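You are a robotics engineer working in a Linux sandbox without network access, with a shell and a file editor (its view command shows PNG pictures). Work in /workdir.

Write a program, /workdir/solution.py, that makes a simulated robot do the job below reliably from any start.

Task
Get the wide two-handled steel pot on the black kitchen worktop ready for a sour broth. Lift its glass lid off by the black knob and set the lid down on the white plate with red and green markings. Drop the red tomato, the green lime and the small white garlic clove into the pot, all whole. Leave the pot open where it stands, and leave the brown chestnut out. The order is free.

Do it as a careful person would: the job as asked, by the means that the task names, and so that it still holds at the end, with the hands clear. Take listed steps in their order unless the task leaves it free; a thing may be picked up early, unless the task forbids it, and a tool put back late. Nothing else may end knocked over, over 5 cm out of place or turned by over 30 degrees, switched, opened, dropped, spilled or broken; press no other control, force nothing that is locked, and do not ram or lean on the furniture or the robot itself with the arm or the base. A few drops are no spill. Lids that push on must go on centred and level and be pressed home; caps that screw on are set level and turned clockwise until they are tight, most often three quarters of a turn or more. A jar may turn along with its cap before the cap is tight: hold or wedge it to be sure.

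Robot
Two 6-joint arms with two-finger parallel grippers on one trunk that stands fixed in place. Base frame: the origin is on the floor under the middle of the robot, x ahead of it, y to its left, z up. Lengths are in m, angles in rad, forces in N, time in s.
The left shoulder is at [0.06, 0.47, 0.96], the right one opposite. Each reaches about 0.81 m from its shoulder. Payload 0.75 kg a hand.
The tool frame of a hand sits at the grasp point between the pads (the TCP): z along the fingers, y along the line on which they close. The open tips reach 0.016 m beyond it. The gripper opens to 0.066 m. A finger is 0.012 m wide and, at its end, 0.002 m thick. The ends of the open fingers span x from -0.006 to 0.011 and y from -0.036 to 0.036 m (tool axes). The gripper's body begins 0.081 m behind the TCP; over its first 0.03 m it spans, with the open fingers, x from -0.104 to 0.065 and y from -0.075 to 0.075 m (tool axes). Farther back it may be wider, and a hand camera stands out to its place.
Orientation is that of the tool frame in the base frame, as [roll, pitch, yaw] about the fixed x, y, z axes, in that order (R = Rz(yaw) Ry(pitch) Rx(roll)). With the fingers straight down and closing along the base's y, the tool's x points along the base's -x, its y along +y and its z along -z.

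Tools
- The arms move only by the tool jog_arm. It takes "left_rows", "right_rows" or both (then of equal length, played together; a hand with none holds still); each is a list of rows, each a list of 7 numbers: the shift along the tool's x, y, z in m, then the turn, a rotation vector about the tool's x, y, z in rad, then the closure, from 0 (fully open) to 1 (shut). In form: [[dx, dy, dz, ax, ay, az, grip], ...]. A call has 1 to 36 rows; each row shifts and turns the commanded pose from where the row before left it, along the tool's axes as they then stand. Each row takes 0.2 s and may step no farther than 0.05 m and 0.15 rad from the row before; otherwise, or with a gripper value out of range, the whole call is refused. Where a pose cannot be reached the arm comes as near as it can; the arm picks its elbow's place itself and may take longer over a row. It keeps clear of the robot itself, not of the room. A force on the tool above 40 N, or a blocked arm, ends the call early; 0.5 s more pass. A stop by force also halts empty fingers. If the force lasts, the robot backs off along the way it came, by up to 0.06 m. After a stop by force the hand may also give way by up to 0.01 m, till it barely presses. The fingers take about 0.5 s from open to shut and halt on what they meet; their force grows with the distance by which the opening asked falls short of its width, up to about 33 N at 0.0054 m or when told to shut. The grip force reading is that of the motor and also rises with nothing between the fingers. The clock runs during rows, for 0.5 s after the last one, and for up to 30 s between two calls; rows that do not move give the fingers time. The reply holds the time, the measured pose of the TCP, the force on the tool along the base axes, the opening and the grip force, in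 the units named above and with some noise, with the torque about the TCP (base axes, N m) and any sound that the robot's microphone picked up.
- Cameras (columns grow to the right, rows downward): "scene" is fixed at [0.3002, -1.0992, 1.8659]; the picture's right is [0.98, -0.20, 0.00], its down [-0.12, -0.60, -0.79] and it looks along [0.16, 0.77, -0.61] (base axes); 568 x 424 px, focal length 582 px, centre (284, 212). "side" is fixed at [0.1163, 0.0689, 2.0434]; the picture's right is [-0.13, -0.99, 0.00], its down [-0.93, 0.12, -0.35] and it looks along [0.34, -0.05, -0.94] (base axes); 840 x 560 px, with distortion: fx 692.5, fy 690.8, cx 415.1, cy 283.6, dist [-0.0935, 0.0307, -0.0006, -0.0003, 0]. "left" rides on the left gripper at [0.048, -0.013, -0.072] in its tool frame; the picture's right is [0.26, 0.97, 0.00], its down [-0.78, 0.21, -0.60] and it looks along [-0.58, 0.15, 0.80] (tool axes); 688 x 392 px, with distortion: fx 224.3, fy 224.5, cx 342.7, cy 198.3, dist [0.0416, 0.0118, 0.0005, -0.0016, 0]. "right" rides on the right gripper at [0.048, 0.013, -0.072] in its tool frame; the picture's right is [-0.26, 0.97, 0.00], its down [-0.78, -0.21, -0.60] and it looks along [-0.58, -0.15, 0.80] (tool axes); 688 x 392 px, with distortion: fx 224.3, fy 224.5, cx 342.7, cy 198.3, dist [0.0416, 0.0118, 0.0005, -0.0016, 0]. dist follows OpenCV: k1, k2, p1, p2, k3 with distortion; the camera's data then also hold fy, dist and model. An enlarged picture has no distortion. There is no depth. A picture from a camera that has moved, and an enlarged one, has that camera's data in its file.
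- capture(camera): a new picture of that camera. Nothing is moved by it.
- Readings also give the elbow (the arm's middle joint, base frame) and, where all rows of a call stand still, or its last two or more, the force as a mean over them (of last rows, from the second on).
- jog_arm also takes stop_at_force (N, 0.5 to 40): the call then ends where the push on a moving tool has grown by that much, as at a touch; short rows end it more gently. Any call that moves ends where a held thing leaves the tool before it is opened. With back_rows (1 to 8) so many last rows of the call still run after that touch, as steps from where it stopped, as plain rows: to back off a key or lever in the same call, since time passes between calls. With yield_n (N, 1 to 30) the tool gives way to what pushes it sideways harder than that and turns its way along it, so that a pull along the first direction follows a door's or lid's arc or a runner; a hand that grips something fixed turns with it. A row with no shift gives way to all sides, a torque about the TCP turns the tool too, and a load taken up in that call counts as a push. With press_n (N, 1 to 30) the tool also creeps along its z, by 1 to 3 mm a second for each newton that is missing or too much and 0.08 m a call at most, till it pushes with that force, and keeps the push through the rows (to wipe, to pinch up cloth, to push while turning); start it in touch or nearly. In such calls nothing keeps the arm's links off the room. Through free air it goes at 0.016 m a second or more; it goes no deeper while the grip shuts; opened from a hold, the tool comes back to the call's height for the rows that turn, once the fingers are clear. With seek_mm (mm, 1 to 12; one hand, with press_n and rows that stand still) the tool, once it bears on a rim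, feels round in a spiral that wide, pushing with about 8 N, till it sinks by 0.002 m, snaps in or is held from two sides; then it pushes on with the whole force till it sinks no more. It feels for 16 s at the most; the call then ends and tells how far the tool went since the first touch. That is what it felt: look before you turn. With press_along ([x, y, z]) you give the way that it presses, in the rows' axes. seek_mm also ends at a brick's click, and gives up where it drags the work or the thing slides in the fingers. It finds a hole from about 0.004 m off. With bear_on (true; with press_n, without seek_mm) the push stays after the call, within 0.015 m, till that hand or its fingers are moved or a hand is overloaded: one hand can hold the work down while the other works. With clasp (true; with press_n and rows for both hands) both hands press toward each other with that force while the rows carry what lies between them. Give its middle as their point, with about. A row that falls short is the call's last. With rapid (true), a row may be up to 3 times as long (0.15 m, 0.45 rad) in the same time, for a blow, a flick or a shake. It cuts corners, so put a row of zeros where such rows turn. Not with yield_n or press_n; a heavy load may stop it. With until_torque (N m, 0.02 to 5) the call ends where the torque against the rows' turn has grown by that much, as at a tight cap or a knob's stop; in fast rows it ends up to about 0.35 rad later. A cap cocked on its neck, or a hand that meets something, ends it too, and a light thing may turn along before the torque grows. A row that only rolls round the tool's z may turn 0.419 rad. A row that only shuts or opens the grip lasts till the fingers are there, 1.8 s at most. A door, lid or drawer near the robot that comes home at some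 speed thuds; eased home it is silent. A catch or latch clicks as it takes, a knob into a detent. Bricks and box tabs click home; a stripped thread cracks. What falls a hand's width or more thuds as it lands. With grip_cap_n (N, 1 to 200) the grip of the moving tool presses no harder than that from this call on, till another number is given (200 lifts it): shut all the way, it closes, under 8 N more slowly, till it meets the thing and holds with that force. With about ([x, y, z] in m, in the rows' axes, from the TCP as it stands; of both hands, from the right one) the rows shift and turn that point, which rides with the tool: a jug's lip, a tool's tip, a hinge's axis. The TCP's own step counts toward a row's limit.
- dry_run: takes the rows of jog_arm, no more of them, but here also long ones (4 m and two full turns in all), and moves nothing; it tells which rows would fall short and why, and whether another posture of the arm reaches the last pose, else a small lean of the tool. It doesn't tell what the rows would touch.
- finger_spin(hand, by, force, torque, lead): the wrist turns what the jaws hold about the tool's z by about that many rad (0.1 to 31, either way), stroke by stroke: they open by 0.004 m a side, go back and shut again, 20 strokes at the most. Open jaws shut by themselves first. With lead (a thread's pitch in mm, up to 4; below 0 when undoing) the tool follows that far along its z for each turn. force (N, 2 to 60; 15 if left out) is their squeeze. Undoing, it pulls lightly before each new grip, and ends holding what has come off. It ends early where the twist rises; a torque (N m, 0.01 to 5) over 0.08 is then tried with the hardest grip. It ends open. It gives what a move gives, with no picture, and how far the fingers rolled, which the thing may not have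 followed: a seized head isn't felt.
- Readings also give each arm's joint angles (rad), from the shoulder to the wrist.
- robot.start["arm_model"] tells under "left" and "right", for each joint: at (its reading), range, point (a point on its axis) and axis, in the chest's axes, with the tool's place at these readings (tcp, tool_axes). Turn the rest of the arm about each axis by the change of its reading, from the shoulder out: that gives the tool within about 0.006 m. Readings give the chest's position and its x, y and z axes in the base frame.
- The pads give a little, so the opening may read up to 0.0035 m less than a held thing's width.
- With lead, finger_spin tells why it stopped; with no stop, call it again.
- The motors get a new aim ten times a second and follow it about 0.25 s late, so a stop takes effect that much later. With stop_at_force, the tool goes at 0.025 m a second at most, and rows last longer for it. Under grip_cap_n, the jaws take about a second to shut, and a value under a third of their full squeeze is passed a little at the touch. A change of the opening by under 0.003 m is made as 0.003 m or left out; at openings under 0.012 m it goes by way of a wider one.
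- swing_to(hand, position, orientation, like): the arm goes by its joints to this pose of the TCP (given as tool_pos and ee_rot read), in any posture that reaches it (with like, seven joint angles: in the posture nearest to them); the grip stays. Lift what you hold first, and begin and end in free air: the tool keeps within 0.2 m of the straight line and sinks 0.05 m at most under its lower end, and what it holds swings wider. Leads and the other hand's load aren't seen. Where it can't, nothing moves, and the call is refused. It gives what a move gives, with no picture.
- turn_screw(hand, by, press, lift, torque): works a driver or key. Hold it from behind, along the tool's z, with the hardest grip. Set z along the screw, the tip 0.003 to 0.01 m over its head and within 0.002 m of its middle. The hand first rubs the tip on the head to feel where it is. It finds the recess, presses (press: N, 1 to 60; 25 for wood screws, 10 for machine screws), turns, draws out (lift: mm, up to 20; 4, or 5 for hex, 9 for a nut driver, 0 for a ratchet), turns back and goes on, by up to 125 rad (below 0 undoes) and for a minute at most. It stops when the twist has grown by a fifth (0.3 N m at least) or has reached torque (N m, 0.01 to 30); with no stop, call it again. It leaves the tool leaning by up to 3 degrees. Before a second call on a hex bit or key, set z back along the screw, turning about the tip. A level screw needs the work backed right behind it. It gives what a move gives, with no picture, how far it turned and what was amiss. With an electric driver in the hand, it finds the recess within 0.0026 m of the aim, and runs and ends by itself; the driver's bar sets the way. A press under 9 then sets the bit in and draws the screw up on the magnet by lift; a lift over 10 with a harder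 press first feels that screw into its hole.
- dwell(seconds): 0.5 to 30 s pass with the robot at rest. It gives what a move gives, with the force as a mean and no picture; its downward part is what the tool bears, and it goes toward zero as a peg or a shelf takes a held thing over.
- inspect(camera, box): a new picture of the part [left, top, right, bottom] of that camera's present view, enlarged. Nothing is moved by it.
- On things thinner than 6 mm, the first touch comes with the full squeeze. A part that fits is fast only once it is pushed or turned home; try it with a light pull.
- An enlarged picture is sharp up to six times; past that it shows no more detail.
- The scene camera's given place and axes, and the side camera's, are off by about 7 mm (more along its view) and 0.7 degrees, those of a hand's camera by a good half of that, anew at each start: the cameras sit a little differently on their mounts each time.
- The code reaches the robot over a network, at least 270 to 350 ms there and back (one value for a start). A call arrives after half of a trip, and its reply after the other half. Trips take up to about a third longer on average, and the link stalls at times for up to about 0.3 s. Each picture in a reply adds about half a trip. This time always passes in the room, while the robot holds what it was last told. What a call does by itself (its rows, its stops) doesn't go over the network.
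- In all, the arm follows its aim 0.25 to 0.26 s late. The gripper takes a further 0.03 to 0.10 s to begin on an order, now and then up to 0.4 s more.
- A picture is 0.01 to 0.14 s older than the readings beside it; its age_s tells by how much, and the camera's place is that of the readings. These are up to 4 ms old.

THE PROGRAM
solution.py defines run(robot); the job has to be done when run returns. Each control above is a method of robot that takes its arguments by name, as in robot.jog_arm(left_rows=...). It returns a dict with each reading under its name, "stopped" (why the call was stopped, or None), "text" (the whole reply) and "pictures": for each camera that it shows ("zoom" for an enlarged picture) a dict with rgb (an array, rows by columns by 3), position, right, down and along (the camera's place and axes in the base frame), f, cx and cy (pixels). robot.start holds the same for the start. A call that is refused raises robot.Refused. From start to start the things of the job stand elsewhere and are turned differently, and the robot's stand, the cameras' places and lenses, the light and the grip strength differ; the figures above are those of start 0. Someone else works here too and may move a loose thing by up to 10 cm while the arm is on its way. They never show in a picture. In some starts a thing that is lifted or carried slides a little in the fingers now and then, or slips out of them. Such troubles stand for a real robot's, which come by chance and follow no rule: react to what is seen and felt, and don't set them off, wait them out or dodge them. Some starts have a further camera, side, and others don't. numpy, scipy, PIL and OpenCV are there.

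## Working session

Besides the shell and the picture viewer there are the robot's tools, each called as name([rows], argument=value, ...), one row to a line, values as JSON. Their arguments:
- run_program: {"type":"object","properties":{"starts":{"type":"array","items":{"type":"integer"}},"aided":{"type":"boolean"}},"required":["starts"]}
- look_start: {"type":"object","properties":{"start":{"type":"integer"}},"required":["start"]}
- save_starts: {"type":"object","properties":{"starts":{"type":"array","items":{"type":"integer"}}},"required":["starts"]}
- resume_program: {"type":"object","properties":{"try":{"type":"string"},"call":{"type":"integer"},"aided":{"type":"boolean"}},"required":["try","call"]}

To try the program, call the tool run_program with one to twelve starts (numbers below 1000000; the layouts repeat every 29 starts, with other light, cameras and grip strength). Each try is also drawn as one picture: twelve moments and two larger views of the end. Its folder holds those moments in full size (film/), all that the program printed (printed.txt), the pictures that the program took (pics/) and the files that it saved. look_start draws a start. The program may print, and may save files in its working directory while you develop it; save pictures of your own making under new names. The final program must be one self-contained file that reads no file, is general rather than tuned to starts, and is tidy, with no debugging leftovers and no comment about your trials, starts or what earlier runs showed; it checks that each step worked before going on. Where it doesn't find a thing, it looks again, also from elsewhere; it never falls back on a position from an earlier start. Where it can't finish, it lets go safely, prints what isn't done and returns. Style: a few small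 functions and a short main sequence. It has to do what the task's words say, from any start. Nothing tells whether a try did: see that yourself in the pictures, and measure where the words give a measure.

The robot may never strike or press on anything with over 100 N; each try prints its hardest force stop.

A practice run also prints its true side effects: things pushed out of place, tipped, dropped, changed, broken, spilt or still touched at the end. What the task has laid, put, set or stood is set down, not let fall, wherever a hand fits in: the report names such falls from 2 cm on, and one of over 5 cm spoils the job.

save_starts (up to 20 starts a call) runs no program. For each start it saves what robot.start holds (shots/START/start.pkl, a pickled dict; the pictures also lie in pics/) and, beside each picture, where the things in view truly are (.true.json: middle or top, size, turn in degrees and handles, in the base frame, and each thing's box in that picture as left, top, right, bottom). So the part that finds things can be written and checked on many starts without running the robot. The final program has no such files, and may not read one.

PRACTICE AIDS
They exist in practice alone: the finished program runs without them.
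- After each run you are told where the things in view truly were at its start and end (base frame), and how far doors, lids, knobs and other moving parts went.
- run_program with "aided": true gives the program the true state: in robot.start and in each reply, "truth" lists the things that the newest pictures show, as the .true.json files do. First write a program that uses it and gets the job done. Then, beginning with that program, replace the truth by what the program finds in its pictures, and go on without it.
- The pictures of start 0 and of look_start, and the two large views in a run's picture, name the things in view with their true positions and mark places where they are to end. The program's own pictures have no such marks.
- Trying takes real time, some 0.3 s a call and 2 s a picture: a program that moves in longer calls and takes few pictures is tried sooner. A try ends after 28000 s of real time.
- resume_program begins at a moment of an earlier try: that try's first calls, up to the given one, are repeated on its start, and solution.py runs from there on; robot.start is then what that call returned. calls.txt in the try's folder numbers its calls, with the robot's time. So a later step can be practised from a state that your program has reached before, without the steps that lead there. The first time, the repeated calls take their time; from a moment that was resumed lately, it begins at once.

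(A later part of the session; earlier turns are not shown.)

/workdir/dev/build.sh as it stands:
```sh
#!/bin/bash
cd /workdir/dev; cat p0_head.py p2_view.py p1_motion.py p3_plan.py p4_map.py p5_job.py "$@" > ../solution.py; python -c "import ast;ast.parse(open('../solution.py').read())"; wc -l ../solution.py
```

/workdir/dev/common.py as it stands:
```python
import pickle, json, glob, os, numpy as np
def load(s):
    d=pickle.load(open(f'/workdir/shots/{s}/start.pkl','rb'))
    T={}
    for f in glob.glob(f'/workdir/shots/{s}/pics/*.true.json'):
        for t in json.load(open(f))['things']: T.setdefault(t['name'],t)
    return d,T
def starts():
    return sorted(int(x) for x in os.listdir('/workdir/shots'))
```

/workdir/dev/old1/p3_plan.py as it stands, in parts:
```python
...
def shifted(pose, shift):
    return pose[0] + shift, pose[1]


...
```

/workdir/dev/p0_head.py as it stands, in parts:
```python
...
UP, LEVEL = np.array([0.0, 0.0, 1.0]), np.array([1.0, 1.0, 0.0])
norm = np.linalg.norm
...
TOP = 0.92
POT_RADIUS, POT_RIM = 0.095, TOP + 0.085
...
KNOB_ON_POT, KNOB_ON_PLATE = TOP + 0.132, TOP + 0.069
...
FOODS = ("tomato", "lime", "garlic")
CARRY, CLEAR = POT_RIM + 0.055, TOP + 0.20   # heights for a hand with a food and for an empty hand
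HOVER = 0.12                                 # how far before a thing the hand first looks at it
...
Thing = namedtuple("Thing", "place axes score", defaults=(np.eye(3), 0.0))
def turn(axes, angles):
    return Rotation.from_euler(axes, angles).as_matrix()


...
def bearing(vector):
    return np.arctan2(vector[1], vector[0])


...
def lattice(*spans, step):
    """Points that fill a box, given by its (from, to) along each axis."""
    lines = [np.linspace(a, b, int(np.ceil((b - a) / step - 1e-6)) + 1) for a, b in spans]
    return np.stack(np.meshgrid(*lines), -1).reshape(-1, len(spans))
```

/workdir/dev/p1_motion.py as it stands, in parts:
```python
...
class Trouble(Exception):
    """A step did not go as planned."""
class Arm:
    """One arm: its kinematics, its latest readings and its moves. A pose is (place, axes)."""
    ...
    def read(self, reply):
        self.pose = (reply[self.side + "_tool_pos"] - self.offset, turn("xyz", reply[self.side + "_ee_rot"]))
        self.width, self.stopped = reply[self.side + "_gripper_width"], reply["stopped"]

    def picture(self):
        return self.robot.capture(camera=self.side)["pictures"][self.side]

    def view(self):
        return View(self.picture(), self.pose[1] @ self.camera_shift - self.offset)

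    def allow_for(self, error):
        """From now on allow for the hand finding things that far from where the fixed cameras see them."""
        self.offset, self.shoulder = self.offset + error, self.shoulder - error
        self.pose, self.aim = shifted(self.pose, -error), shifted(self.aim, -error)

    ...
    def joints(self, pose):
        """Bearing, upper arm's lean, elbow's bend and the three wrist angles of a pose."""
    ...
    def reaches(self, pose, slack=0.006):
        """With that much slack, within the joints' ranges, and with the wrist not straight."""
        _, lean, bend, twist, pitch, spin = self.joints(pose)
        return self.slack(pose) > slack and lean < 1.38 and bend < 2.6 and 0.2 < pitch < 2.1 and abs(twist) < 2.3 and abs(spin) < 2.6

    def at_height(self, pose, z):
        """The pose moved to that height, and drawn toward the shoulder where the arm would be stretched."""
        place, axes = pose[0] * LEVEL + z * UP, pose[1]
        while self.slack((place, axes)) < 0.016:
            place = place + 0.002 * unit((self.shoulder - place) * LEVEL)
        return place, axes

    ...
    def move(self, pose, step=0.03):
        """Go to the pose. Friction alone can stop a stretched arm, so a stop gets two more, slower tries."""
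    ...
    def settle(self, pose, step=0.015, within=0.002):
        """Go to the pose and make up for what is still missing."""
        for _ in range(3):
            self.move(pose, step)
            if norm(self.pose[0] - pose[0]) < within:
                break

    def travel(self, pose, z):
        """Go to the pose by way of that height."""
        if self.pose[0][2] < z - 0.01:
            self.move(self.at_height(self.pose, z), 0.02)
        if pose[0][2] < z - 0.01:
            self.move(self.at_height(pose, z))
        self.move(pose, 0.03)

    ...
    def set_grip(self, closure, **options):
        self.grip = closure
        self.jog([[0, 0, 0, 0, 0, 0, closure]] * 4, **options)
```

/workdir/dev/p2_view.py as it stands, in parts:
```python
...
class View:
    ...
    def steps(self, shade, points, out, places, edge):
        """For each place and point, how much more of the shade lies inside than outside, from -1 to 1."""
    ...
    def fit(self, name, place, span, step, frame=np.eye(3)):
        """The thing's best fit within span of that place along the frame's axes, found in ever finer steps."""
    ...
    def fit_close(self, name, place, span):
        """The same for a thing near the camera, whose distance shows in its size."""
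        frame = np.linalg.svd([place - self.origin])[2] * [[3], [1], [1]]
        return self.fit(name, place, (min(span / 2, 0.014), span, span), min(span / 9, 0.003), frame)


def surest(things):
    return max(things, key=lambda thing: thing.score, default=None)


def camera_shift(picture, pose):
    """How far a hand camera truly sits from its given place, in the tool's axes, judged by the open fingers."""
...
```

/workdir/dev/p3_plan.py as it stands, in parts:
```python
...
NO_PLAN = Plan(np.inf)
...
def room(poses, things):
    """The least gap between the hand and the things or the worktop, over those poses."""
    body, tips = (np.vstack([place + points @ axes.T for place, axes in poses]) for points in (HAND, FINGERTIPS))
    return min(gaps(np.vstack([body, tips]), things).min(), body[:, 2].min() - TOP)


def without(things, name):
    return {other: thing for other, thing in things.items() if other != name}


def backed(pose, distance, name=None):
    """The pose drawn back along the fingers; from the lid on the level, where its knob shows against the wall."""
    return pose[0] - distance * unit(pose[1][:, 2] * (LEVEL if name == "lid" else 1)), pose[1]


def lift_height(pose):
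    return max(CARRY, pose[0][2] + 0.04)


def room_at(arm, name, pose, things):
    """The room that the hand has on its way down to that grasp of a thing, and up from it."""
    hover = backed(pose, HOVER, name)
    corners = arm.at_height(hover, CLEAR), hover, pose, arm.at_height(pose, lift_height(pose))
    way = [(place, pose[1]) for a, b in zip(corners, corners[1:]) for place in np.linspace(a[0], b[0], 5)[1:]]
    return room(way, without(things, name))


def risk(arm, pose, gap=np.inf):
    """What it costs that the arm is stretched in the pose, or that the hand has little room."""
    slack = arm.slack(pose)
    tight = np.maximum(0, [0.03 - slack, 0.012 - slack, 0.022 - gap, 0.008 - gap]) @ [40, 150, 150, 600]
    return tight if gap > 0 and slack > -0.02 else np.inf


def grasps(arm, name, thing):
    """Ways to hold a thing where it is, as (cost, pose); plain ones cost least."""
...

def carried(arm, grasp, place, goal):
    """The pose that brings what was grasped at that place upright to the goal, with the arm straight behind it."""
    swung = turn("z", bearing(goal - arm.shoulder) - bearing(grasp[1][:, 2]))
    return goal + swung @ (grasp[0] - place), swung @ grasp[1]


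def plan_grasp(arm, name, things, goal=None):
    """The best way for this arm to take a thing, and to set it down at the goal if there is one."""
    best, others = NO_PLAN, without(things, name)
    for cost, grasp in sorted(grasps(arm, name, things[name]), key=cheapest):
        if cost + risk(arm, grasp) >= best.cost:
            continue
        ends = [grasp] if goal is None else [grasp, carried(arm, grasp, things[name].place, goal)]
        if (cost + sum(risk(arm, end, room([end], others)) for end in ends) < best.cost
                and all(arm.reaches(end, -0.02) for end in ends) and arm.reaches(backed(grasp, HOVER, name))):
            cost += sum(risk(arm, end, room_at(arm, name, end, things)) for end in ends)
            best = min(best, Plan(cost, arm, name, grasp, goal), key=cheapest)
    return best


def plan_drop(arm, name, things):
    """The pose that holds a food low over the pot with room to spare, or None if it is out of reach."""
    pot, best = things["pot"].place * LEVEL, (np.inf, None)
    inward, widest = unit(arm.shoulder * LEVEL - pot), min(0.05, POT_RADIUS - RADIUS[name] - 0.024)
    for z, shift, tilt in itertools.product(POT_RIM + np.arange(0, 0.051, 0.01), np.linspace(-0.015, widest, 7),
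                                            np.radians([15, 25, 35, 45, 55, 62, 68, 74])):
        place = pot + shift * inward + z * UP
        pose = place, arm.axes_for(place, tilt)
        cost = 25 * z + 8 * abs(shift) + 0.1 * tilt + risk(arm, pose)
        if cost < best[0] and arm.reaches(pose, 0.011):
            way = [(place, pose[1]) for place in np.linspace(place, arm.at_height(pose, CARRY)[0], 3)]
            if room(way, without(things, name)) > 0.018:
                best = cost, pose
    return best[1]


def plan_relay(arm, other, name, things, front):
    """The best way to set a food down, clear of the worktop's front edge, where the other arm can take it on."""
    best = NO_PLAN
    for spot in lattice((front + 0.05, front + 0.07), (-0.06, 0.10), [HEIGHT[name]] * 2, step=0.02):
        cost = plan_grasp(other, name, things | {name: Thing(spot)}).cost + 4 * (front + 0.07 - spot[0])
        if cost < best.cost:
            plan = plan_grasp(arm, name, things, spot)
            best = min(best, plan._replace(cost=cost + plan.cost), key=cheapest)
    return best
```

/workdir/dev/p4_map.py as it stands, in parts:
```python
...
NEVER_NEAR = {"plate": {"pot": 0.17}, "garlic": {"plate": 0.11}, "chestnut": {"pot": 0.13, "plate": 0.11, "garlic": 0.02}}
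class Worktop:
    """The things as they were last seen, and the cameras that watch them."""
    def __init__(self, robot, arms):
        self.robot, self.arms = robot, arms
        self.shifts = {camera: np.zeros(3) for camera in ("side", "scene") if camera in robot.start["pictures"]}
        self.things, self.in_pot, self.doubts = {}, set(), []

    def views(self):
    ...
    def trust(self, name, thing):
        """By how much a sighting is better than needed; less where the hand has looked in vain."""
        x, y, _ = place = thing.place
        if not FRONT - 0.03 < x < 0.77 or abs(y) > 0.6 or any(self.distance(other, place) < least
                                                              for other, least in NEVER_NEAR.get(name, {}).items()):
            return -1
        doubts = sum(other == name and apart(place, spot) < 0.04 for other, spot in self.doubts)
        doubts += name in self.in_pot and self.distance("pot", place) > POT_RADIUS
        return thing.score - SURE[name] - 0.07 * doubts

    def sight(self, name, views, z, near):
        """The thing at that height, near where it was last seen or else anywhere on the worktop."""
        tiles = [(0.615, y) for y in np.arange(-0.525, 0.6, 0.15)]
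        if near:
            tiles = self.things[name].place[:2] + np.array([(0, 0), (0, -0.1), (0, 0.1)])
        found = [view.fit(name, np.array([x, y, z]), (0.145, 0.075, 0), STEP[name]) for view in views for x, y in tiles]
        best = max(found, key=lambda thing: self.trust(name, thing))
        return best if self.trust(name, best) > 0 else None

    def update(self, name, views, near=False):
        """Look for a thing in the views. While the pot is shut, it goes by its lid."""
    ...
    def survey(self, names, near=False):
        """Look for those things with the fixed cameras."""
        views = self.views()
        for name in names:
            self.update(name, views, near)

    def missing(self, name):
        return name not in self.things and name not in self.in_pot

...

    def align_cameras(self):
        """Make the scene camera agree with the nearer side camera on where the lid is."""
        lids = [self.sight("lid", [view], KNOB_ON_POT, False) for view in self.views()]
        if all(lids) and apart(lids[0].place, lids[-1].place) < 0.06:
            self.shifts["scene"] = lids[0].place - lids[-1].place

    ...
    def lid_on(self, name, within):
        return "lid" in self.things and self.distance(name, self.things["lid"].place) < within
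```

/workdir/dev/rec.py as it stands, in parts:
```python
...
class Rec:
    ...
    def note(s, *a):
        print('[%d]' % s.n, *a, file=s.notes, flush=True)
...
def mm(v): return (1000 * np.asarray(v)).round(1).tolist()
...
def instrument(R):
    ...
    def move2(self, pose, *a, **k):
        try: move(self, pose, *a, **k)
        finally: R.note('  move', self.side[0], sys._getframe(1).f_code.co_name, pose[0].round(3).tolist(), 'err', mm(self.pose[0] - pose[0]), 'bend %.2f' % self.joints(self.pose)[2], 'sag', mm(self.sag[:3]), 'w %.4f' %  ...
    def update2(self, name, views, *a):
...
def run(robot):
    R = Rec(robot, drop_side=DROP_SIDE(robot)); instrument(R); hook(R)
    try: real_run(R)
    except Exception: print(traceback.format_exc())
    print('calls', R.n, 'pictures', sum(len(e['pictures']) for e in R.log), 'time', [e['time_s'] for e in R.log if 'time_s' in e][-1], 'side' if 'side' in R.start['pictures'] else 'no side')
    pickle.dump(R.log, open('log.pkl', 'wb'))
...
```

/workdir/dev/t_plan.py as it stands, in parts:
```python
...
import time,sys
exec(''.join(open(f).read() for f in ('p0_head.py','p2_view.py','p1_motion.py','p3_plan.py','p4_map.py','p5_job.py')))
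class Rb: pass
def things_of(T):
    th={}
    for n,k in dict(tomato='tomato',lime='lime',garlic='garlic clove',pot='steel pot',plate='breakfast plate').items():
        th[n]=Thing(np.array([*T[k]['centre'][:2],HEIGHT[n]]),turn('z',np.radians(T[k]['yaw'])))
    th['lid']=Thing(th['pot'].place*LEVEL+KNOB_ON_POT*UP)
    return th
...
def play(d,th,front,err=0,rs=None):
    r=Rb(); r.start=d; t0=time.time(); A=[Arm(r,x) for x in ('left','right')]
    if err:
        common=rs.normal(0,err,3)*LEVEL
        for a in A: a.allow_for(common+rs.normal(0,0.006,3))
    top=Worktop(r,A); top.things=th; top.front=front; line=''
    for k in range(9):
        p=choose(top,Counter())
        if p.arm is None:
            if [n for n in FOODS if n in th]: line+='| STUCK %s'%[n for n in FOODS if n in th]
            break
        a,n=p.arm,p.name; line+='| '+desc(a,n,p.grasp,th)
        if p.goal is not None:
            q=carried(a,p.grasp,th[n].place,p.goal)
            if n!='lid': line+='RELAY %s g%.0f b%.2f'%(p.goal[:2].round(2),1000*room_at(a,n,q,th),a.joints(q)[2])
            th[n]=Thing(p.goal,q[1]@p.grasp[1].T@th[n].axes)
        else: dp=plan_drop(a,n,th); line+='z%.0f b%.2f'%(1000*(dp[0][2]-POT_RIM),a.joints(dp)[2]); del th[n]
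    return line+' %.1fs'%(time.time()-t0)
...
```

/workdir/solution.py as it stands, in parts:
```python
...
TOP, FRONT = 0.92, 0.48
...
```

```bash
cd /workdir/dev; python - <<'E'
def sub(f,a,b):
    s=open(f).read(); assert s.count(a)==1,(f,a,s.count(a)); open(f,'w').write(s.replace(a,b))
sub('p2_view.py','''        return self.fit(name, place, (min(span / 2, 0.014), span, span), min(span / 9, 0.003), frame)
''','''        return self.fit(name, place, (min(span / 2, 0.014), span, span), min(span / 9, 0.003), frame)

    def front_edge(self):
        """How far ahead of the robot the dark worktop begins."""
        places, line = lattice((0.4, 0.62), (0, 0), (TOP, TOP), step=0.002), lattice((0, 0), (-0.3, 0.45), (0, 0), step=0.01)
        return places[self.steps("dark", line, np.array([-1, 0, 0]), places, 0.006).mean(1).argmax(), 0]
''')
sub('p4_map.py','''        self.things, self.in_pot, self.doubts = {}, set(), []
''','''        self.things, self.in_pot, self.doubts, self.front = {}, set(), [], None
''')
sub('p4_map.py','''        if not FRONT - 0.03 < x < 0.77 or abs(y) > 0.6 or any(self.distance(other, place) < least
                                                              for other, least in NEVER_NEAR.get(name, {}).items()):
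            return -1
''','''        too_near = any(self.distance(other, place) < least for other, least in NEVER_NEAR.get(name, {}).items())
        if too_near or not -0.02 < x - self.front < 0.3 or abs(y) > 0.6:
            return -1
''')
sub('p4_map.py',"tiles = [(0.615, y) for","tiles = [(self.front + 0.14, y) for")
sub('p4_map.py',"(0.145, 0.075, 0)","(0.155, 0.075, 0)")
sub('p4_map.py','''    def align_cameras(self):
        """Make the scene camera agree with the nearer side camera on where the lid is."""
        lids = [self.sight("lid", [view], KNOB_ON_POT, False) for view in self.views()]
''','''    def get_bearings(self):
        """Find the worktop's edge, and make the scene camera agree with the nearer side camera on where the lid is."""
        views = self.views()
        self.front = views[0].front_edge()
        lids = [self.sight("lid", [view], KNOB_ON_POT, False) for view in views]
''')
s=open('p4_map.py').read()
s+='''
    def on_plate(self):
        return self.things["plate"].place * LEVEL + KNOB_ON_PLATE * UP
'''
open('p4_map.py','w').write(s)
sub('p3_plan.py','''def plan_drop(arm, name, things):''','''def plan_drop(arm, name, things, slack=0.012):''')
sub('p3_plan.py',"arm.reaches(pose, 0.011)","arm.reaches(pose, slack)")
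E
cat > p5_job.py <<'E'


# ---------------------------------------------------------------- the job

# For each thing to take: its shape seen from close by, the least score for that, the grip's force, and its width.
TAKE = {"lid": ("knob", 0.3, 30, (0.034, 0.047)), "tomato": ("tomato", 0.3, 10, (0.040, 0.063)),
        "lime": ("lime", 0.33, 10, (0.038, 0.063)), "garlic": ("clove", 0.38, 10, (0.010, 0.025))}
TRIES = 8


def look(top, arm, name, place, span):
    """Find the thing with the hand's own camera, within span of its place, and set the arm's aim by it."""
    shape, least = TAKE[name][:2]
    thing = arm.view().fit_close(shape, place, span)
    if thing.score < least:
        top.doubts.append((name, place))
        arm.allow_for(-arm.offset)
        raise Trouble(f"the {name} is not where it was seen")
    arm.allow_for(thing.place - place)


def pick(top, arm, name, grasp):
    """Close in on a thing by sight, grip it and lift it."""
    place = top.things[name].place
    arm.travel(backed(grasp, HOVER, name), CLEAR)
    top.survey(list(top.things), near=True)
    if top.distance(name, place) > 0.025 or room_at(arm, name, grasp, top.things) < -0.005:
        raise Trouble(f"the {name} or a thing beside it has been moved")
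    del top.things[name]
    for span, distance in ((0.05, 0.06), (0.018, 0.033), (0.012, 0.0)):
        look(top, arm, name, place, span)
        if not arm.reaches(grasp, 0.002):
            raise Trouble(f"the {name} lies farther off than it seemed")
        arm.settle(backed(grasp, distance, name), 0.01, 0.003 + 0.1 * distance)
    if norm(arm.pose[0] - grasp[0]) > 0.012:
        raise Trouble(f"the hand is held up short of the {name}")
    force, (least, most) = TAKE[name][2:]
    arm.set_grip(1.0, grip_cap_n=force)
    if not least < arm.width < most:
        raise Trouble(f"the fingers missed the {name}")
    arm.holds = name
    arm.settle(arm.at_height(grasp, lift_height(grasp)), 0.012, 0.008)


def carry(top, arm, target, find_pose, z):
    """Carry the load at that height to above the pose for a target, which may be moved meanwhile; return the pose."""
    for _ in range(3):
        place, pose = top.things[target].place, find_pose()
        if pose:
            arm.move(arm.at_height(pose, z), 0.018)
            top.survey([target], near=True)
            if top.distance(target, place) < 0.015:
                return pose
    raise Trouble(f"there is no way to the {target} for the {arm.holds}")


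def let_go(arm):
    arm.holds = None
    arm.set_grip(0.0)


def set_down(arm, pose):
    """Lower what the hand holds until it rests, let go, and lift the hand off."""
    arm.settle(shifted(pose, 0.02 * UP), within=0.005)
    for depth in (0.006, 0.012, 0.02):
        arm.move(shifted(pose, -depth * UP), 0.004)
        if arm.pose[0][2] > pose[0][2] - depth + 0.003:
            break
    let_go(arm)
    arm.move(arm.at_height(pose, lift_height(pose)), 0.015)


def move_thing(top, arm, name, grasp, goal):
    """Lay the lid on the plate, drop a food into the pot, or set it down at a goal for the other arm."""
    place, z = top.things[name].place, lift_height(grasp)
    pick(top, arm, name, grasp)
    if name == "lid":
        set_down(arm, carry(top, arm, "plate", lambda: carried(arm, grasp, place, top.on_plate()), z))
        top.things[name] = Thing(top.on_plate())
    elif goal is None:
        pose = carry(top, arm, "pot", lambda: plan_drop(arm, name, top.things, 0.009), z)
        arm.settle(pose, within=0.008)
        let_go(arm)
        top.in_pot.add(name)
        arm.move(arm.at_height(pose, z), 0.015)
    else:
        pose = carried(arm, grasp, place, goal)
        arm.move(arm.at_height(pose, z), 0.018)
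        set_down(arm, pose)
        top.things[name] = Thing(goal)


def empty_hand(top, arm, grasp):
    """After trouble: put what is still held back where it was taken, or open the fingers."""
    if arm.holds and arm.width > 0.008:
        arm.travel(shifted(grasp, 0.02 * UP), lift_height(grasp))
        set_down(arm, grasp)
    elif arm.grip:
        if arm.holds in FOODS and top.distance("pot", arm.pose[0]) < POT_RADIUS - 0.02:
            top.in_pot.add(arm.holds)
        let_go(arm)


def attempt(step, *args):
    try:
        step(*args)
    except Trouble as trouble:
        print("Trouble:", trouble)


def take_stock(top, tries):
    """Look at the whole worktop, and search for what does not show."""
    top.survey(["lid", "plate", "pot", *FOODS, "chestnut"])
    for name in ("lid", "plate", *FOODS):
        if top.missing(name) and tries[name] < TRIES:
            attempt(top.search, name)
            tries[name] += 3 * top.missing(name)


def choose(top, tries):
    """The best next step. Things near the pot come first, and an arm that has failed at a thing gives way."""
    things, plans = top.things, [NO_PLAN]
    names = ["lid"] if "plate" in things and not top.lid_on("plate", 0.03) else []
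    names += FOODS if "pot" in things and not top.lid_on("pot", 0.17) else []
    for name, arm in itertools.product([name for name in names if name in things and tries[name] < TRIES], top.arms):
        plan = plan_grasp(arm, name, things, top.on_plate() if name == "lid" else None)
        if name in FOODS and plan.grasp and not plan_drop(arm, name, things):
            plan = plan_relay(arm, top.other(arm), name, things, top.front)
        plans.append(plan._replace(cost=plan.cost + 8 * top.distance("pot", things[name].place) + tries[name, arm]))
    return min(plans, key=cheapest)


def run(robot):
    arms, tries = (Arm(robot, "left"), Arm(robot, "right")), Counter()
    for arm in arms:
        attempt(arm.stand)
        arm.camera_shift = camera_shift(arm.picture(), arm.pose)
    top = Worktop(robot, arms)
    top.get_bearings()
    while True:
        take_stock(top, tries)
        _, arm, name, grasp, goal = choose(top, tries)
        if not arm:
            break
        tries.update([name, (name, arm)])
        attempt(move_thing, top, arm, name, grasp, goal)
        attempt(empty_hand, top, arm, grasp)
        attempt(arm.stand)
    if not top.lid_on("plate", 0.04):
        print("Not done: the lid is not on the plate.")
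    for name in FOODS:
        if name in top.things or name not in top.in_pot:
            print(f"Not done: the {name} is not in the pot.")
E
export OMP_NUM_THREADS=1 OPENBLAS_NUM_THREADS=1; (python t_plan.py "range(0,29,2)" > /tmp/a.txt & python t_plan.py "range(1,29,2)" > /tmp/b.txt; wait); sort -n /tmp/a.txt /tmp/b.txt
```

```text
 0 | STUCK ['tomato', 'lime', 'garlic'] 0.1s
 1 | STUCK ['tomato', 'lime', 'garlic'] 0.1s
 2 | STUCK ['tomato', 'lime', 'garlic'] 0.1s
 3 | STUCK ['tomato', 'lime', 'garlic'] 0.1s
 4 | STUCK ['tomato', 'lime', 'garlic'] 0.1s
 5 | STUCK ['tomato', 'lime', 'garlic'] 0.1s
 6 | STUCK ['tomato', 'lime', 'garlic'] 0.1s
 7 | STUCK ['tomato', 'lime', 'garlic'] 0.1s
 8 | STUCK ['tomato', 'lime', 'garlic'] 0.1s
 9 | STUCK ['tomato', 'lime', 'garlic'] 0.1s
10 | STUCK ['tomato', 'lime', 'garlic'] 0.1s
11 | STUCK ['tomato', 'lime', 'garlic'] 0.1s
12 | STUCK ['tomato', 'lime', 'garlic'] 0.1s
13 | STUCK ['tomato', 'lime', 'garlic'] 0.1s
14 | STUCK ['tomato', 'lime', 'garlic'] 0.1s
15 | STUCK ['tomato', 'lime', 'garlic'] 0.1s
16 | STUCK ['tomato', 'lime', 'garlic'] 0.2s
17 | STUCK ['tomato', 'lime', 'garlic'] 0.1s
18 | STUCK ['tomato', 'lime', 'garlic'] 0.1s
19 | STUCK ['tomato', 'lime', 'garlic'] 0.2s
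20 | STUCK ['tomato', 'lime', 'garlic'] 0.1s
21 | STUCK ['tomato', 'lime', 'garlic'] 0.1s
22 | STUCK ['tomato', 'lime', 'garlic'] 0.1s
23 | STUCK ['tomato', 'lime', 'garlic'] 0.1s
24 | STUCK ['tomato', 'lime', 'garlic'] 0.1s
25 | STUCK ['tomato', 'lime', 'garlic'] 0.1s
26 | STUCK ['tomato', 'lime', 'garlic'] 0.1s
27 | STUCK ['tomato', 'lime', 'garlic'] 0.1s
28 | STUCK ['tomato', 'lime', 'garlic'] 0.1s
```

```bash
cd /workdir/dev; export OMP_NUM_THREADS=1; python - <<'E'
from t_plan import *
d,T=load(0); r=Rb(); r.start=d; th=things_of(T); A=[Arm(r,x) for x in ('left','right')]
top=Worktop(r,A); top.things=th; a=A[1]
c,g=min(grasps(a,'lid',th['lid']),key=cheapest); e=carried(a,g,th['lid'].place,top.on_plate())
o=without(th,'lid')
print(c,g[0],e[0],room([g],o),room([e],o),risk(a,g),risk(a,e),a.reaches(e),room_at(a,'lid',g,th),room_at(a,'lid',e,th))
E
```

```text
2.0245819323134224 [ 0.58635517 -0.14716883  1.05454414] [ 0.59155541 -0.35767131  0.99154414] 0.03490755891925157 0.03428105129148662 0.0 0.0 False 0.034435995637927985 0.03428105129148662
```

```bash
cd /workdir/dev; export OMP_NUM_THREADS=1; python - <<'E'
from t_plan import *
d,T=load(0); r=Rb(); r.start=d; th=things_of(T); A=[Arm(r,x) for x in ('left','right')]
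top=Worktop(r,A); top.things=th; a=A[1]
c,g=min(grasps(a,'lid',th['lid']),key=cheapest); e=carried(a,g,th['lid'].place,top.on_plate())
print(a.joints(g).round(2),a.joints(e).round(2), a.joints((e[0],g[1])).round(2))
E
```

```text
[0.55 0.53 1.25 0.   0.35 0.  ] [0.21 0.38 1.71 0.   0.05 0.  ] [ 0.06  0.42  1.65  1.3   0.43 -1.55]
```

```bash
cd /workdir/dev; python - <<'E'
def sub(f,a,b):
    s=open(f).read(); assert s.count(a)>=1,(f,a,s.count(a)); open(f,'w').write(s.replace(a,b))
sub('p3_plan.py','''def carried(arm, grasp, place, goal):
    """The pose that brings what was grasped at that place upright to the goal, with the arm straight behind it."""
    swung = turn("z", bearing(goal - arm.shoulder) - bearing(grasp[1][:, 2]))
''','''def carried(arm, name, grasp, place, goal):
    """The pose that brings what was grasped at that place upright to the goal; a food with the arm straight behind it."""
    swung = turn("z", 0 if name == "lid" else bearing(goal - arm.shoulder) - bearing(grasp[1][:, 2]))
''')
sub('p3_plan.py','carried(arm, grasp, things','carried(arm, name, grasp, things')
sub('p5_job.py','carried(arm, grasp,','carried(arm, name, grasp,')
sub('t_plan.py','carried(a,p.grasp','carried(a,n,p.grasp')
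E
export OMP_NUM_THREADS=1 OPENBLAS_NUM_THREADS=1; (python t_plan.py "range(0,29,2)" > /tmp/a.txt & python t_plan.py "range(1,29,2)" > /tmp/b.txt; wait); sort -n /tmp/a.txt /tmp/b.txt
```

```text
 0 | lR t58 g34 b1.25 | tL t50 g24 b0.64 z30 b0.44| lL t32 g35 b0.98 z30 b0.44| gL t32 g30 b1.85 z30 b0.55 1.2s
 1 | lR t58 g34 b1.12 | tL t39 g32 b0.73 z30 b0.53| lL t32 g35 b0.69 z30 b0.53| gL t32 g30 b0.74 z30 b0.49 1.3s
 2 | lR t58 g34 b1.08 | tL t50 g22 b0.75 z30 b0.68| lL t32 g24 b1.36 z30 b0.68| gL t32 g30 b1.60 z20 b0.63 1.2s
 3 | lR t58 g34 b1.34 | tL t39 g32 b0.67 RELAY [0.53 0.02] g32 b0.90| tR t39 g29 b0.63 z0 b0.80| lL t32 g35 b1.02 RELAY [0.53 0.02] g35 b0.71| lL t32 g35 b0.71 RELAY [0.53 0.02] g35 b0.71| lL t32 g35 b0.71 RELAY [0.53 0.02] g35 b0.71| lL t32 g35 b0.71 RELAY [0.53 0.02] g35 b0.71| lL t32 g35 b0.71 RELAY [0.53 0.02] g35 b0.71| lL t32 g35 b0.71 RELAY [0.53 0.02] g35 b0.71 67.7s
 4 | lR t58 g34 b0.91 | tR t39 g32 b0.80 z0 b0.64| lL t39 g32 b0.73 RELAY [ 0.53 -0.02] g32 b0.66| lR t32 g26 b0.68 z0 b0.64| gL t32 g30 b0.95 RELAY [0.53 0.  ] g30 b0.65| gR t32 g30 b0.65 z0 b0.69 31.9s
 5 | lR t58 g34 b0.94 | tL t32 g35 b1.12 z30 b0.60| lL t39 g32 b0.62 z30 b0.60| gL t32 g30 b1.33 z30 b0.66 1.5s
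 6 | lR t58 g34 b1.25 | tL t39 g32 b0.79 z30 b0.44| lL t32 g35 b1.39 z30 b0.44| gL t32 g30 b1.80 z30 b0.54 0.6s
 7 | lR t58 g34 b0.88 | tL t32 g35 b1.20 z50 b0.65| gL t32 g30 b1.26 z40 b0.63| lL t39 g32 b0.69 z50 b0.65 1.4s
 8 | lR t58 g34 b0.70 | tL t25 g26 b0.72 RELAY [0.53 0.06] g37 b0.72| tR t50 g24 b0.70 z10 b0.68| gL t32 g24 b1.03 RELAY [0.53 0.06] g30 b0.98| gR t45 g23 b0.67 z10 b0.62| lL t32 g35 b1.08 RELAY [0.53 0.02] g35 b0.70| lL t32 g35 b0.70 RELAY [0.53 0.02] g35 b0.70| lL t32 g35 b0.70 RELAY [0.53 0.02] g35 b0.70| lL t32 g35 b0.70 RELAY [0.53 0.02] g35 b0.70 63.1s
 9 | lR t58 g34 b0.96 | tL t32 g35 b0.72 z30 b0.64| gL t32 g30 b1.76 z30 b0.71| lL t32 g35 b0.90 z30 b0.64 1.3s
10 | lR t58 g34 b1.23 | lL t32 g35 b1.18 z30 b0.51| tL t50 g22 b0.71 z30 b0.51| gL t32 g30 b1.41 z30 b0.60 1.4s
11 | lR t58 g34 b1.33 | tR t45 g29 b0.65 z0 b0.79| lL t39 g32 b0.68 RELAY [ 0.53 -0.02] g32 b0.66| lR t32 g35 b0.68 z0 b0.79| gL t32 g30 b1.58 RELAY [0.53 0.  ] g30 b0.65| gR t32 g30 b0.65 z0 b0.72 29.7s
12 | lR t58 g34 b1.28 | tL t32 g35 b0.91 RELAY [0.53 0.04] g35 b0.82| tR t45 g24 b0.67 z0 b0.71| gL t32 g30 b1.18 z30 b0.42| lL t32 g35 b0.73 RELAY [0.53 0.04] g35 b0.82| lL t32 g35 b0.80 RELAY [0.53 0.04] g35 b0.82| lL t32 g35 b0.82 RELAY [0.53 0.04] g35 b0.82| lL t32 g35 b0.82 RELAY [0.53 0.04] g35 b0.82| lL t32 g35 b0.82 RELAY [0.53 0.04] g35 b0.82 58.7s
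13 | lR t58 g34 b0.72 | tL t32 g22 b0.75 z30 b0.55| lL t32 g35 b1.13 z30 b0.55| gL t32 g30 b1.36 z30 b0.61 1.1s
14 | lR t58 g34 b1.05 | tR t39 g22 b0.75 z0 b0.66| lL t32 g35 b0.63 RELAY [0.53 0.02] g35 b0.71| lL t32 g35 b0.71 RELAY [0.53 0.02] g35 b0.71| lL t32 g35 b0.71 RELAY [0.53 0.02] g35 b0.71| lL t32 g35 b0.71 RELAY [0.53 0.02] g35 b0.71| lL t32 g35 b0.71 RELAY [0.53 0.02] g35 b0.71| lL t32 g35 b0.71 RELAY [0.53 0.02] g35 b0.71| lL t32 g35 b0.71 RELAY [0.53 0.02] g35 b0.71 57.5s
15 | lR t58 g34 b0.66 | tR t50 g24 b0.52 z10 b0.64| lL t32 g35 b0.70 RELAY [0.53 0.02] g35 b0.70| lL t32 g35 b0.70 RELAY [0.53 0.02] g35 b0.70| lL t32 g35 b0.70 RELAY [0.53 0.02] g35 b0.70| lL t32 g35 b0.70 RELAY [0.53 0.02] g35 b0.70| lL t32 g35 b0.70 RELAY [0.53 0.02] g35 b0.70| lL t32 g35 b0.70 RELAY [0.53 0.02] g35 b0.70| lL t32 g35 b0.70 RELAY [0.53 0.02] g35 b0.70 64.7s
16 | lR t58 g34 b0.82 | tL t32 g35 b1.22 z20 b0.73| lL t32 g35 b1.19 z20 b0.73| gL t32 g30 b1.16 z20 b0.68 0.9s
17 | lR t58 g34 b0.65 | tL t25 g21 b0.69 RELAY [0.53 0.06] g32 b0.72| tL t32 g35 b0.92 RELAY [0.53 0.02] g35 b0.70| tR t39 g32 b0.63 z10 b0.63| gL t32 g30 b1.29 RELAY [0.53 0.04] g30 b0.89| gR t39 g26 b0.61 z10 b0.68| lL t32 g35 b0.99 RELAY [0.53 0.02] g35 b0.70| lL t32 g35 b0.70 RELAY [0.53 0.02] g35 b0.70| lL t32 g35 b0.70 RELAY [0.53 0.02] g35 b0.70 65.6s
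18 | lR t66 g22 b0.40 | tL t32 g35 b1.45 z10 b0.68| lL t32 g35 b1.11 z10 b0.68| gL t32 g30 b1.36 z10 b0.72 0.9s
19 | lR t62 g29 b0.51 | tL t32 g27 b1.18 z10 b0.65| lL t32 g35 b1.20 z10 b0.65| gL t32 g30 b1.22 z10 b0.70 0.7s
20 | lR t58 g34 b1.21 | tL t32 g19 b0.66 z30 b0.57| lL t39 g32 b0.63 z30 b0.57| gL t32 g30 b1.63 z30 b0.54 0.6s
21 | lR t58 g34 b1.23 | tL t32 g24 b0.57 z30 b0.53| lL t32 g35 b0.78 z30 b0.53| gL t32 g30 b1.39 z30 b0.50 0.7s
22 | lR t58 g34 b1.41 | lL t39 g32 b0.85 RELAY [ 0.53 -0.02] g32 b0.66| lL t39 g32 b0.66 RELAY [ 0.53 -0.02] g32 b0.66| lL t39 g32 b0.66 RELAY [ 0.53 -0.02] g32 b0.66| lL t39 g32 b0.66 RELAY [ 0.53 -0.02] g32 b0.66| lL t39 g32 b0.66 RELAY [ 0.53 -0.02] g32 b0.66| lL t39 g32 b0.66 RELAY [ 0.53 -0.02] g32 b0.66| lL t39 g32 b0.66 RELAY [ 0.53 -0.02] g32 b0.66| lL t39 g32 b0.66 RELAY [ 0.53 -0.02] g32 b0.66 89.5s
23 | lR t58 g34 b1.01 | lL t32 g35 b0.96 z20 b0.70| tL t45 g29 b0.60 z20 b0.70| gL t32 g30 b1.67 z20 b0.66 1.0s
24 | lR t58 g34 b0.80 | tL t45 g18 b0.47 RELAY [0.58 0.02] g29 b0.76| tR t55 g20 b0.66 z10 b0.71| lL t45 g29 b0.96 RELAY [0.58 0.02] g29 b0.76| lL t45 g29 b0.76 RELAY [0.58 0.02] g29 b0.76| lL t45 g29 b0.76 RELAY [0.58 0.02] g29 b0.76| lL t45 g29 b0.76 RELAY [0.58 0.02] g29 b0.76| lL t45 g29 b0.76 RELAY [0.58 0.02] g29 b0.76| lL t45 g29 b0.76 RELAY [0.58 0.02] g29 b0.76 53.5s
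25 | lR t66 g22 b0.45 | tL t25 g22 b0.71 z10 b0.76| lL t32 g23 b1.06 z10 b0.76| gL t32 g30 b1.26 z0 b0.60 0.9s
26 | lR t60 g32 b0.67 | tL t55 g21 b0.49 RELAY [0.58 0.02] g21 b1.02| tR t50 g24 b0.60 z10 b0.68| lL t45 g29 b0.94 RELAY [0.58 0.  ] g29 b0.63| lL t45 g29 b0.63 RELAY [0.58 0.  ] g29 b0.63| lL t45 g29 b0.63 RELAY [0.58 0.  ] g29 b0.63| lL t45 g29 b0.63 RELAY [0.58 0.  ] g29 b0.63| lL t45 g29 b0.63 RELAY [0.58 0.  ] g29 b0.63| lL t45 g29 b0.63 RELAY [0.58 0.  ] g29 b0.63 38.3s
27 | lR t58 g34 b0.95 | tL t32 g35 b1.31 z20 b0.80| lL t32 g35 b1.01 z20 b0.80| gL t32 g30 b1.45 z20 b0.77 1.0s
28 | lR t62 g29 b0.56 | tL t25 g28 b0.82 z30 b0.67| lL t32 g35 b1.26 z30 b0.67| gL t32 g30 b1.43 z30 b0.64 0.6s
```

```bash
cd /workdir/dev; python - <<'E'
def sub(f,a,b):
    s=open(f).read(); assert s.count(a)>=1,(f,a,s.count(a)); open(f,'w').write(s.replace(a,b))
sub('p3_plan.py','''        cost = plan_grasp(other, name, things | {name: Thing(spot)}).cost + 4 * (front + 0.07 - spot[0])
''','''        cost = 2 + 4 * (front - spot[0]) + plan_grasp(other, name, things | {name: Thing(spot)}).cost
''')
E
export OMP_NUM_THREADS=1 OPENBLAS_NUM_THREADS=1; (python t_plan.py "[3,4,8,11,12,14]" > /tmp/a.txt & python t_plan.py "[15,17,22,24,26]" > /tmp/b.txt; wait); sort -n /tmp/a.txt /tmp/b.txt
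```

```text
 3 | lR t58 g34 b1.34 | tR t55 g16 b0.66 z0 b0.80| lL t32 g35 b1.02 RELAY [0.53 0.02] g35 b0.71| lR t39 g24 b0.63 z0 b0.80| gL t32 g30 b1.52 RELAY [0.53 0.04] g30 b0.89| gR t39 g26 b0.61 z0 b0.74 20.2s
 4 | lR t58 g34 b0.91 | tR t39 g32 b0.80 z0 b0.64| lL t39 g32 b0.73 RELAY [ 0.53 -0.02] g32 b0.66| lR t32 g26 b0.68 z0 b0.64| gL t32 g30 b0.95 RELAY [0.53 0.  ] g30 b0.65| gR t32 g30 b0.65 z0 b0.69 21.2s
 8 | lR t58 g34 b0.70 | tR t55 g21 b0.45 z10 b0.68| gL t32 g24 b1.03 RELAY [0.53 0.06] g30 b0.98| gR t45 g23 b0.67 z10 b0.62| lL t32 g35 b1.08 RELAY [0.53 0.02] g35 b0.70| lR t45 g29 b0.70 z10 b0.68 27.3s
11 | lR t58 g34 b1.33 | tR t45 g29 b0.65 z0 b0.79| lL t39 g32 b0.68 RELAY [ 0.53 -0.02] g32 b0.66| lR t32 g35 b0.68 z0 b0.79| gL t32 g30 b1.58 RELAY [0.53 0.  ] g30 b0.65| gR t32 g30 b0.65 z0 b0.72 17.9s
12 | lR t58 g34 b1.28 | tR t55 g21 b0.47 z0 b0.71| gL t32 g30 b1.18 z30 b0.42| lL t32 g35 b0.73 RELAY [0.53 0.04] g35 b0.82| lR t45 g24 b0.67 z0 b0.71 20.7s
14 | lR t58 g34 b1.05 | tR t39 g22 b0.75 z0 b0.66| lL t32 g35 b0.63 RELAY [0.53 0.02] g35 b0.71| lR t39 g32 b0.63 z0 b0.66| gL t32 g30 b1.51 RELAY [0.53 0.  ] g30 b0.65| gR t32 g23 b0.65 z0 b0.69 22.5s
15 | lR t58 g34 b0.66 | tR t50 g24 b0.52 z10 b0.64| lL t32 g35 b0.70 RELAY [0.53 0.02] g35 b0.70| lR t50 g20 b0.64 z10 b0.64| gL t32 g30 b1.77 RELAY [0.53 0.06] g30 b0.98| gR t45 g21 b0.63 z10 b0.69 24.3s
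17 | lR t58 g34 b0.65 | tL t25 g21 b0.69 RELAY [0.53 0.06] g32 b0.72| tR t50 g24 b0.70 z10 b0.63| gL t32 g30 b1.29 RELAY [0.53 0.04] g30 b0.89| gR t39 g26 b0.61 z10 b0.68| lL t32 g35 b0.99 RELAY [0.53 0.02] g35 b0.70| lR t39 g32 b0.63 z10 b0.63 27.6s
22 | lR t58 g34 b1.41 | lR t45 g29 b0.61 z0 b0.91| gL t32 g30 b1.24 RELAY [0.53 0.  ] g30 b0.65| gR t32 g27 b0.65 z0 b0.85| tL t60 g13 b0.30 RELAY [ 0.53 -0.06] g13 b0.97| tR t39 g24 b0.73 z0 b0.91 15.8s
24 | lR t58 g34 b0.80 | tL t45 g18 b0.47 RELAY [0.58 0.02] g29 b0.76| tR t55 g20 b0.66 z10 b0.71| lL t45 g29 b0.96 RELAY [0.58 0.02] g29 b0.76| lR t55 g20 b0.66 z10 b0.71| gL t39 g26 b1.26 RELAY [0.58 0.02] g26 b0.67| gR t50 g17 b0.59 z10 b0.74 36.3s
26 | lR t60 g32 b0.67 | tR t60 g10 b0.46 z10 b0.68| lL t45 g29 b0.94 RELAY [0.58 0.  ] g29 b0.63| lR t50 g24 b0.61 z10 b0.68| gL t39 g26 b1.30 RELAY [0.58 0.02] g26 b0.67| gR t45 g23 b0.56 z10 b0.64 21.2s
```

```bash
cd /workdir/dev; python - <<'E'
def sub(f,a,b):
    s=open(f).read(); assert s.count(a)>=1,(f,a,s.count(a)); open(f,'w').write(s.replace(a,b))
sub('p3_plan.py','cost = 2 + 4 * (front - spot[0])','cost = 1 + 4 * (front - spot[0])')
sub('t_plan.py',"line=''\n","line=''; tries=Counter()\n")
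sub('t_plan.py',"choose(top,Counter())","choose(top,tries); tries.update([p.name,(p.name,p.arm)])")
E
export OMP_NUM_THREADS=1 OPENBLAS_NUM_THREADS=1; (python t_plan.py "[3,8,12,17]" > /tmp/a.txt & python t_plan.py "[15,22,24,26]" > /tmp/b.txt; wait); sort -n /tmp/a.txt /tmp/b.txt; grep -n "next_step" -A6 rec.py
```

```text
 3 | lR t58 g34 b1.34 | tL t39 g32 b0.67 RELAY [0.53 0.02] g32 b0.90| tR t39 g29 b0.63 z0 b0.80| lL t32 g35 b1.02 RELAY [0.53 0.02] g35 b0.71| lR t39 g24 b0.63 z0 b0.80| gL t32 g30 b1.52 RELAY [0.53 0.04] g30 b0.89| gR t39 g26 b0.61 z0 b0.74 33.8s
 8 | lR t58 g34 b0.70 | tL t25 g26 b0.72 RELAY [0.53 0.06] g37 b0.72| tR t50 g24 b0.70 z10 b0.68| gL t32 g24 b1.03 RELAY [0.53 0.06] g30 b0.98| gR t45 g23 b0.67 z10 b0.62| lL t32 g35 b1.08 RELAY [0.53 0.02] g35 b0.70| lR t45 g29 b0.70 z10 b0.68 37.3s
12 | lR t58 g34 b1.28 | tL t32 g35 b0.91 RELAY [0.53 0.04] g35 b0.82| tR t45 g24 b0.67 z0 b0.71| gL t32 g30 b1.18 z30 b0.42| lL t32 g35 b0.73 RELAY [0.53 0.04] g35 b0.82| lR t45 g24 b0.67 z0 b0.71 30.9s
15 | lR t58 g34 b0.66 | tR t50 g24 b0.52 z10 b0.64| lL t32 g35 b0.70 RELAY [0.53 0.02] g35 b0.70| lR t50 g20 b0.64 z10 b0.64| gL t32 g30 b1.77 RELAY [0.53 0.06] g30 b0.98| gR t45 g21 b0.63 z10 b0.69 23.5s
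17 | lR t58 g34 b0.65 | tL t25 g21 b0.69 RELAY [0.53 0.06] g32 b0.72| tR t50 g24 b0.70 z10 b0.63| gL t32 g30 b1.29 RELAY [0.53 0.04] g30 b0.89| gR t39 g26 b0.61 z10 b0.68| lL t32 g35 b0.99 RELAY [0.53 0.02] g35 b0.70| lR t39 g32 b0.63 z10 b0.63 24.5s
22 | lR t58 g34 b1.41 | lR t45 g29 b0.61 z0 b0.91| gL t32 g30 b1.24 RELAY [0.53 0.  ] g30 b0.65| gR t32 g27 b0.65 z0 b0.85| tL t60 g13 b0.30 RELAY [ 0.53 -0.06] g13 b0.97| tR t39 g24 b0.73 z0 b0.91 15.9s
24 | lR t58 g34 b0.80 | tL t45 g18 b0.47 RELAY [0.58 0.02] g29 b0.76| tR t55 g20 b0.66 z10 b0.71| lL t45 g29 b0.96 RELAY [0.58 0.02] g29 b0.76| lR t55 g20 b0.66 z10 b0.71| gL t39 g26 b1.26 RELAY [0.58 0.02] g26 b0.67| gR t50 g17 b0.59 z10 b0.74 35.6s
26 | lR t60 g32 b0.67 | tL t55 g21 b0.49 RELAY [0.58 0.02] g21 b1.02| tR t50 g24 b0.60 z10 b0.68| lL t45 g29 b0.94 RELAY [0.58 0.  ] g29 b0.63| lR t50 g24 b0.61 z10 b0.68| gL t39 g26 b1.30 RELAY [0.58 0.02] g26 b0.67| gR t45 g23 b0.56 z10 b0.64 31.4s
59:    next0 = g['next_step']
60-    def next2(*a):
61-        import time; t0 = time.process_time(); p = next0(*a)
62-        if p: R.note('STEP', p[0].__name__, p[1].side, p[2], 'tilt %.0f' % np.degrees(np.arccos(-p[3][1][2, 2])), 'bend %.2f' % p[1].joints(p[3])[2], 'room %.3f' % room_at(p[1], p[2], p[3], a[0].things), 'cpu %.1f' % (time.process_time() - t0))
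63-        return p
64:    g['next_step'] = next2
65-    sight0 = Worktop.sight
66-    def sight2(self, *a):
67-        R.last = sight0(self, *a); return R.last
68-    Worktop.sight = sight2
69-    look0 = g['look']
70-    def look2(top, arm, name, place, *a, **k):
```

```bash
cd /workdir/dev; python - <<'E'
s=open('rec.py').read()
a=s.index("    next0 = g['next_step']"); b=s.index("    sight0 = Worktop.sight")
s=s[:a]+'''    next0 = g['choose']
    def next2(top, tries):
        import time; t0 = time.process_time(); p = next0(top, tries)
        if p.arm:
            words = ('STEP', p.arm.side, p.name, 'goal', None if p.goal is None else p.goal.round(3).tolist(), 'tilt %.0f' % np.degrees(np.arccos(-p.grasp[1][2, 2])), 'bend %.2f' % p.arm.joints(p.grasp)[2], 'room %.3f' % room_at(p.arm, p.name, p.grasp, top.things), 'front %.3f' % top.front, 'cpu %.1f' % (time.process_time() - t0))
            R.note(*words); R.steps.append(p.name[:2] + p.arm.side[0].upper())
        return p
    g['choose'] = next2; R.steps = []
'''+s[b:]
s=s.replace("mm(self.sag[:3])","(1000*self.sag).round().astype(int).tolist()")
s=s.replace("    print('calls', R.n,","    print(' '.join(R.steps), 'calls', R.n,")
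open('rec.py','w').write(s)
E
./build.sh rec.py
```

```text
803 ../solution.py
```

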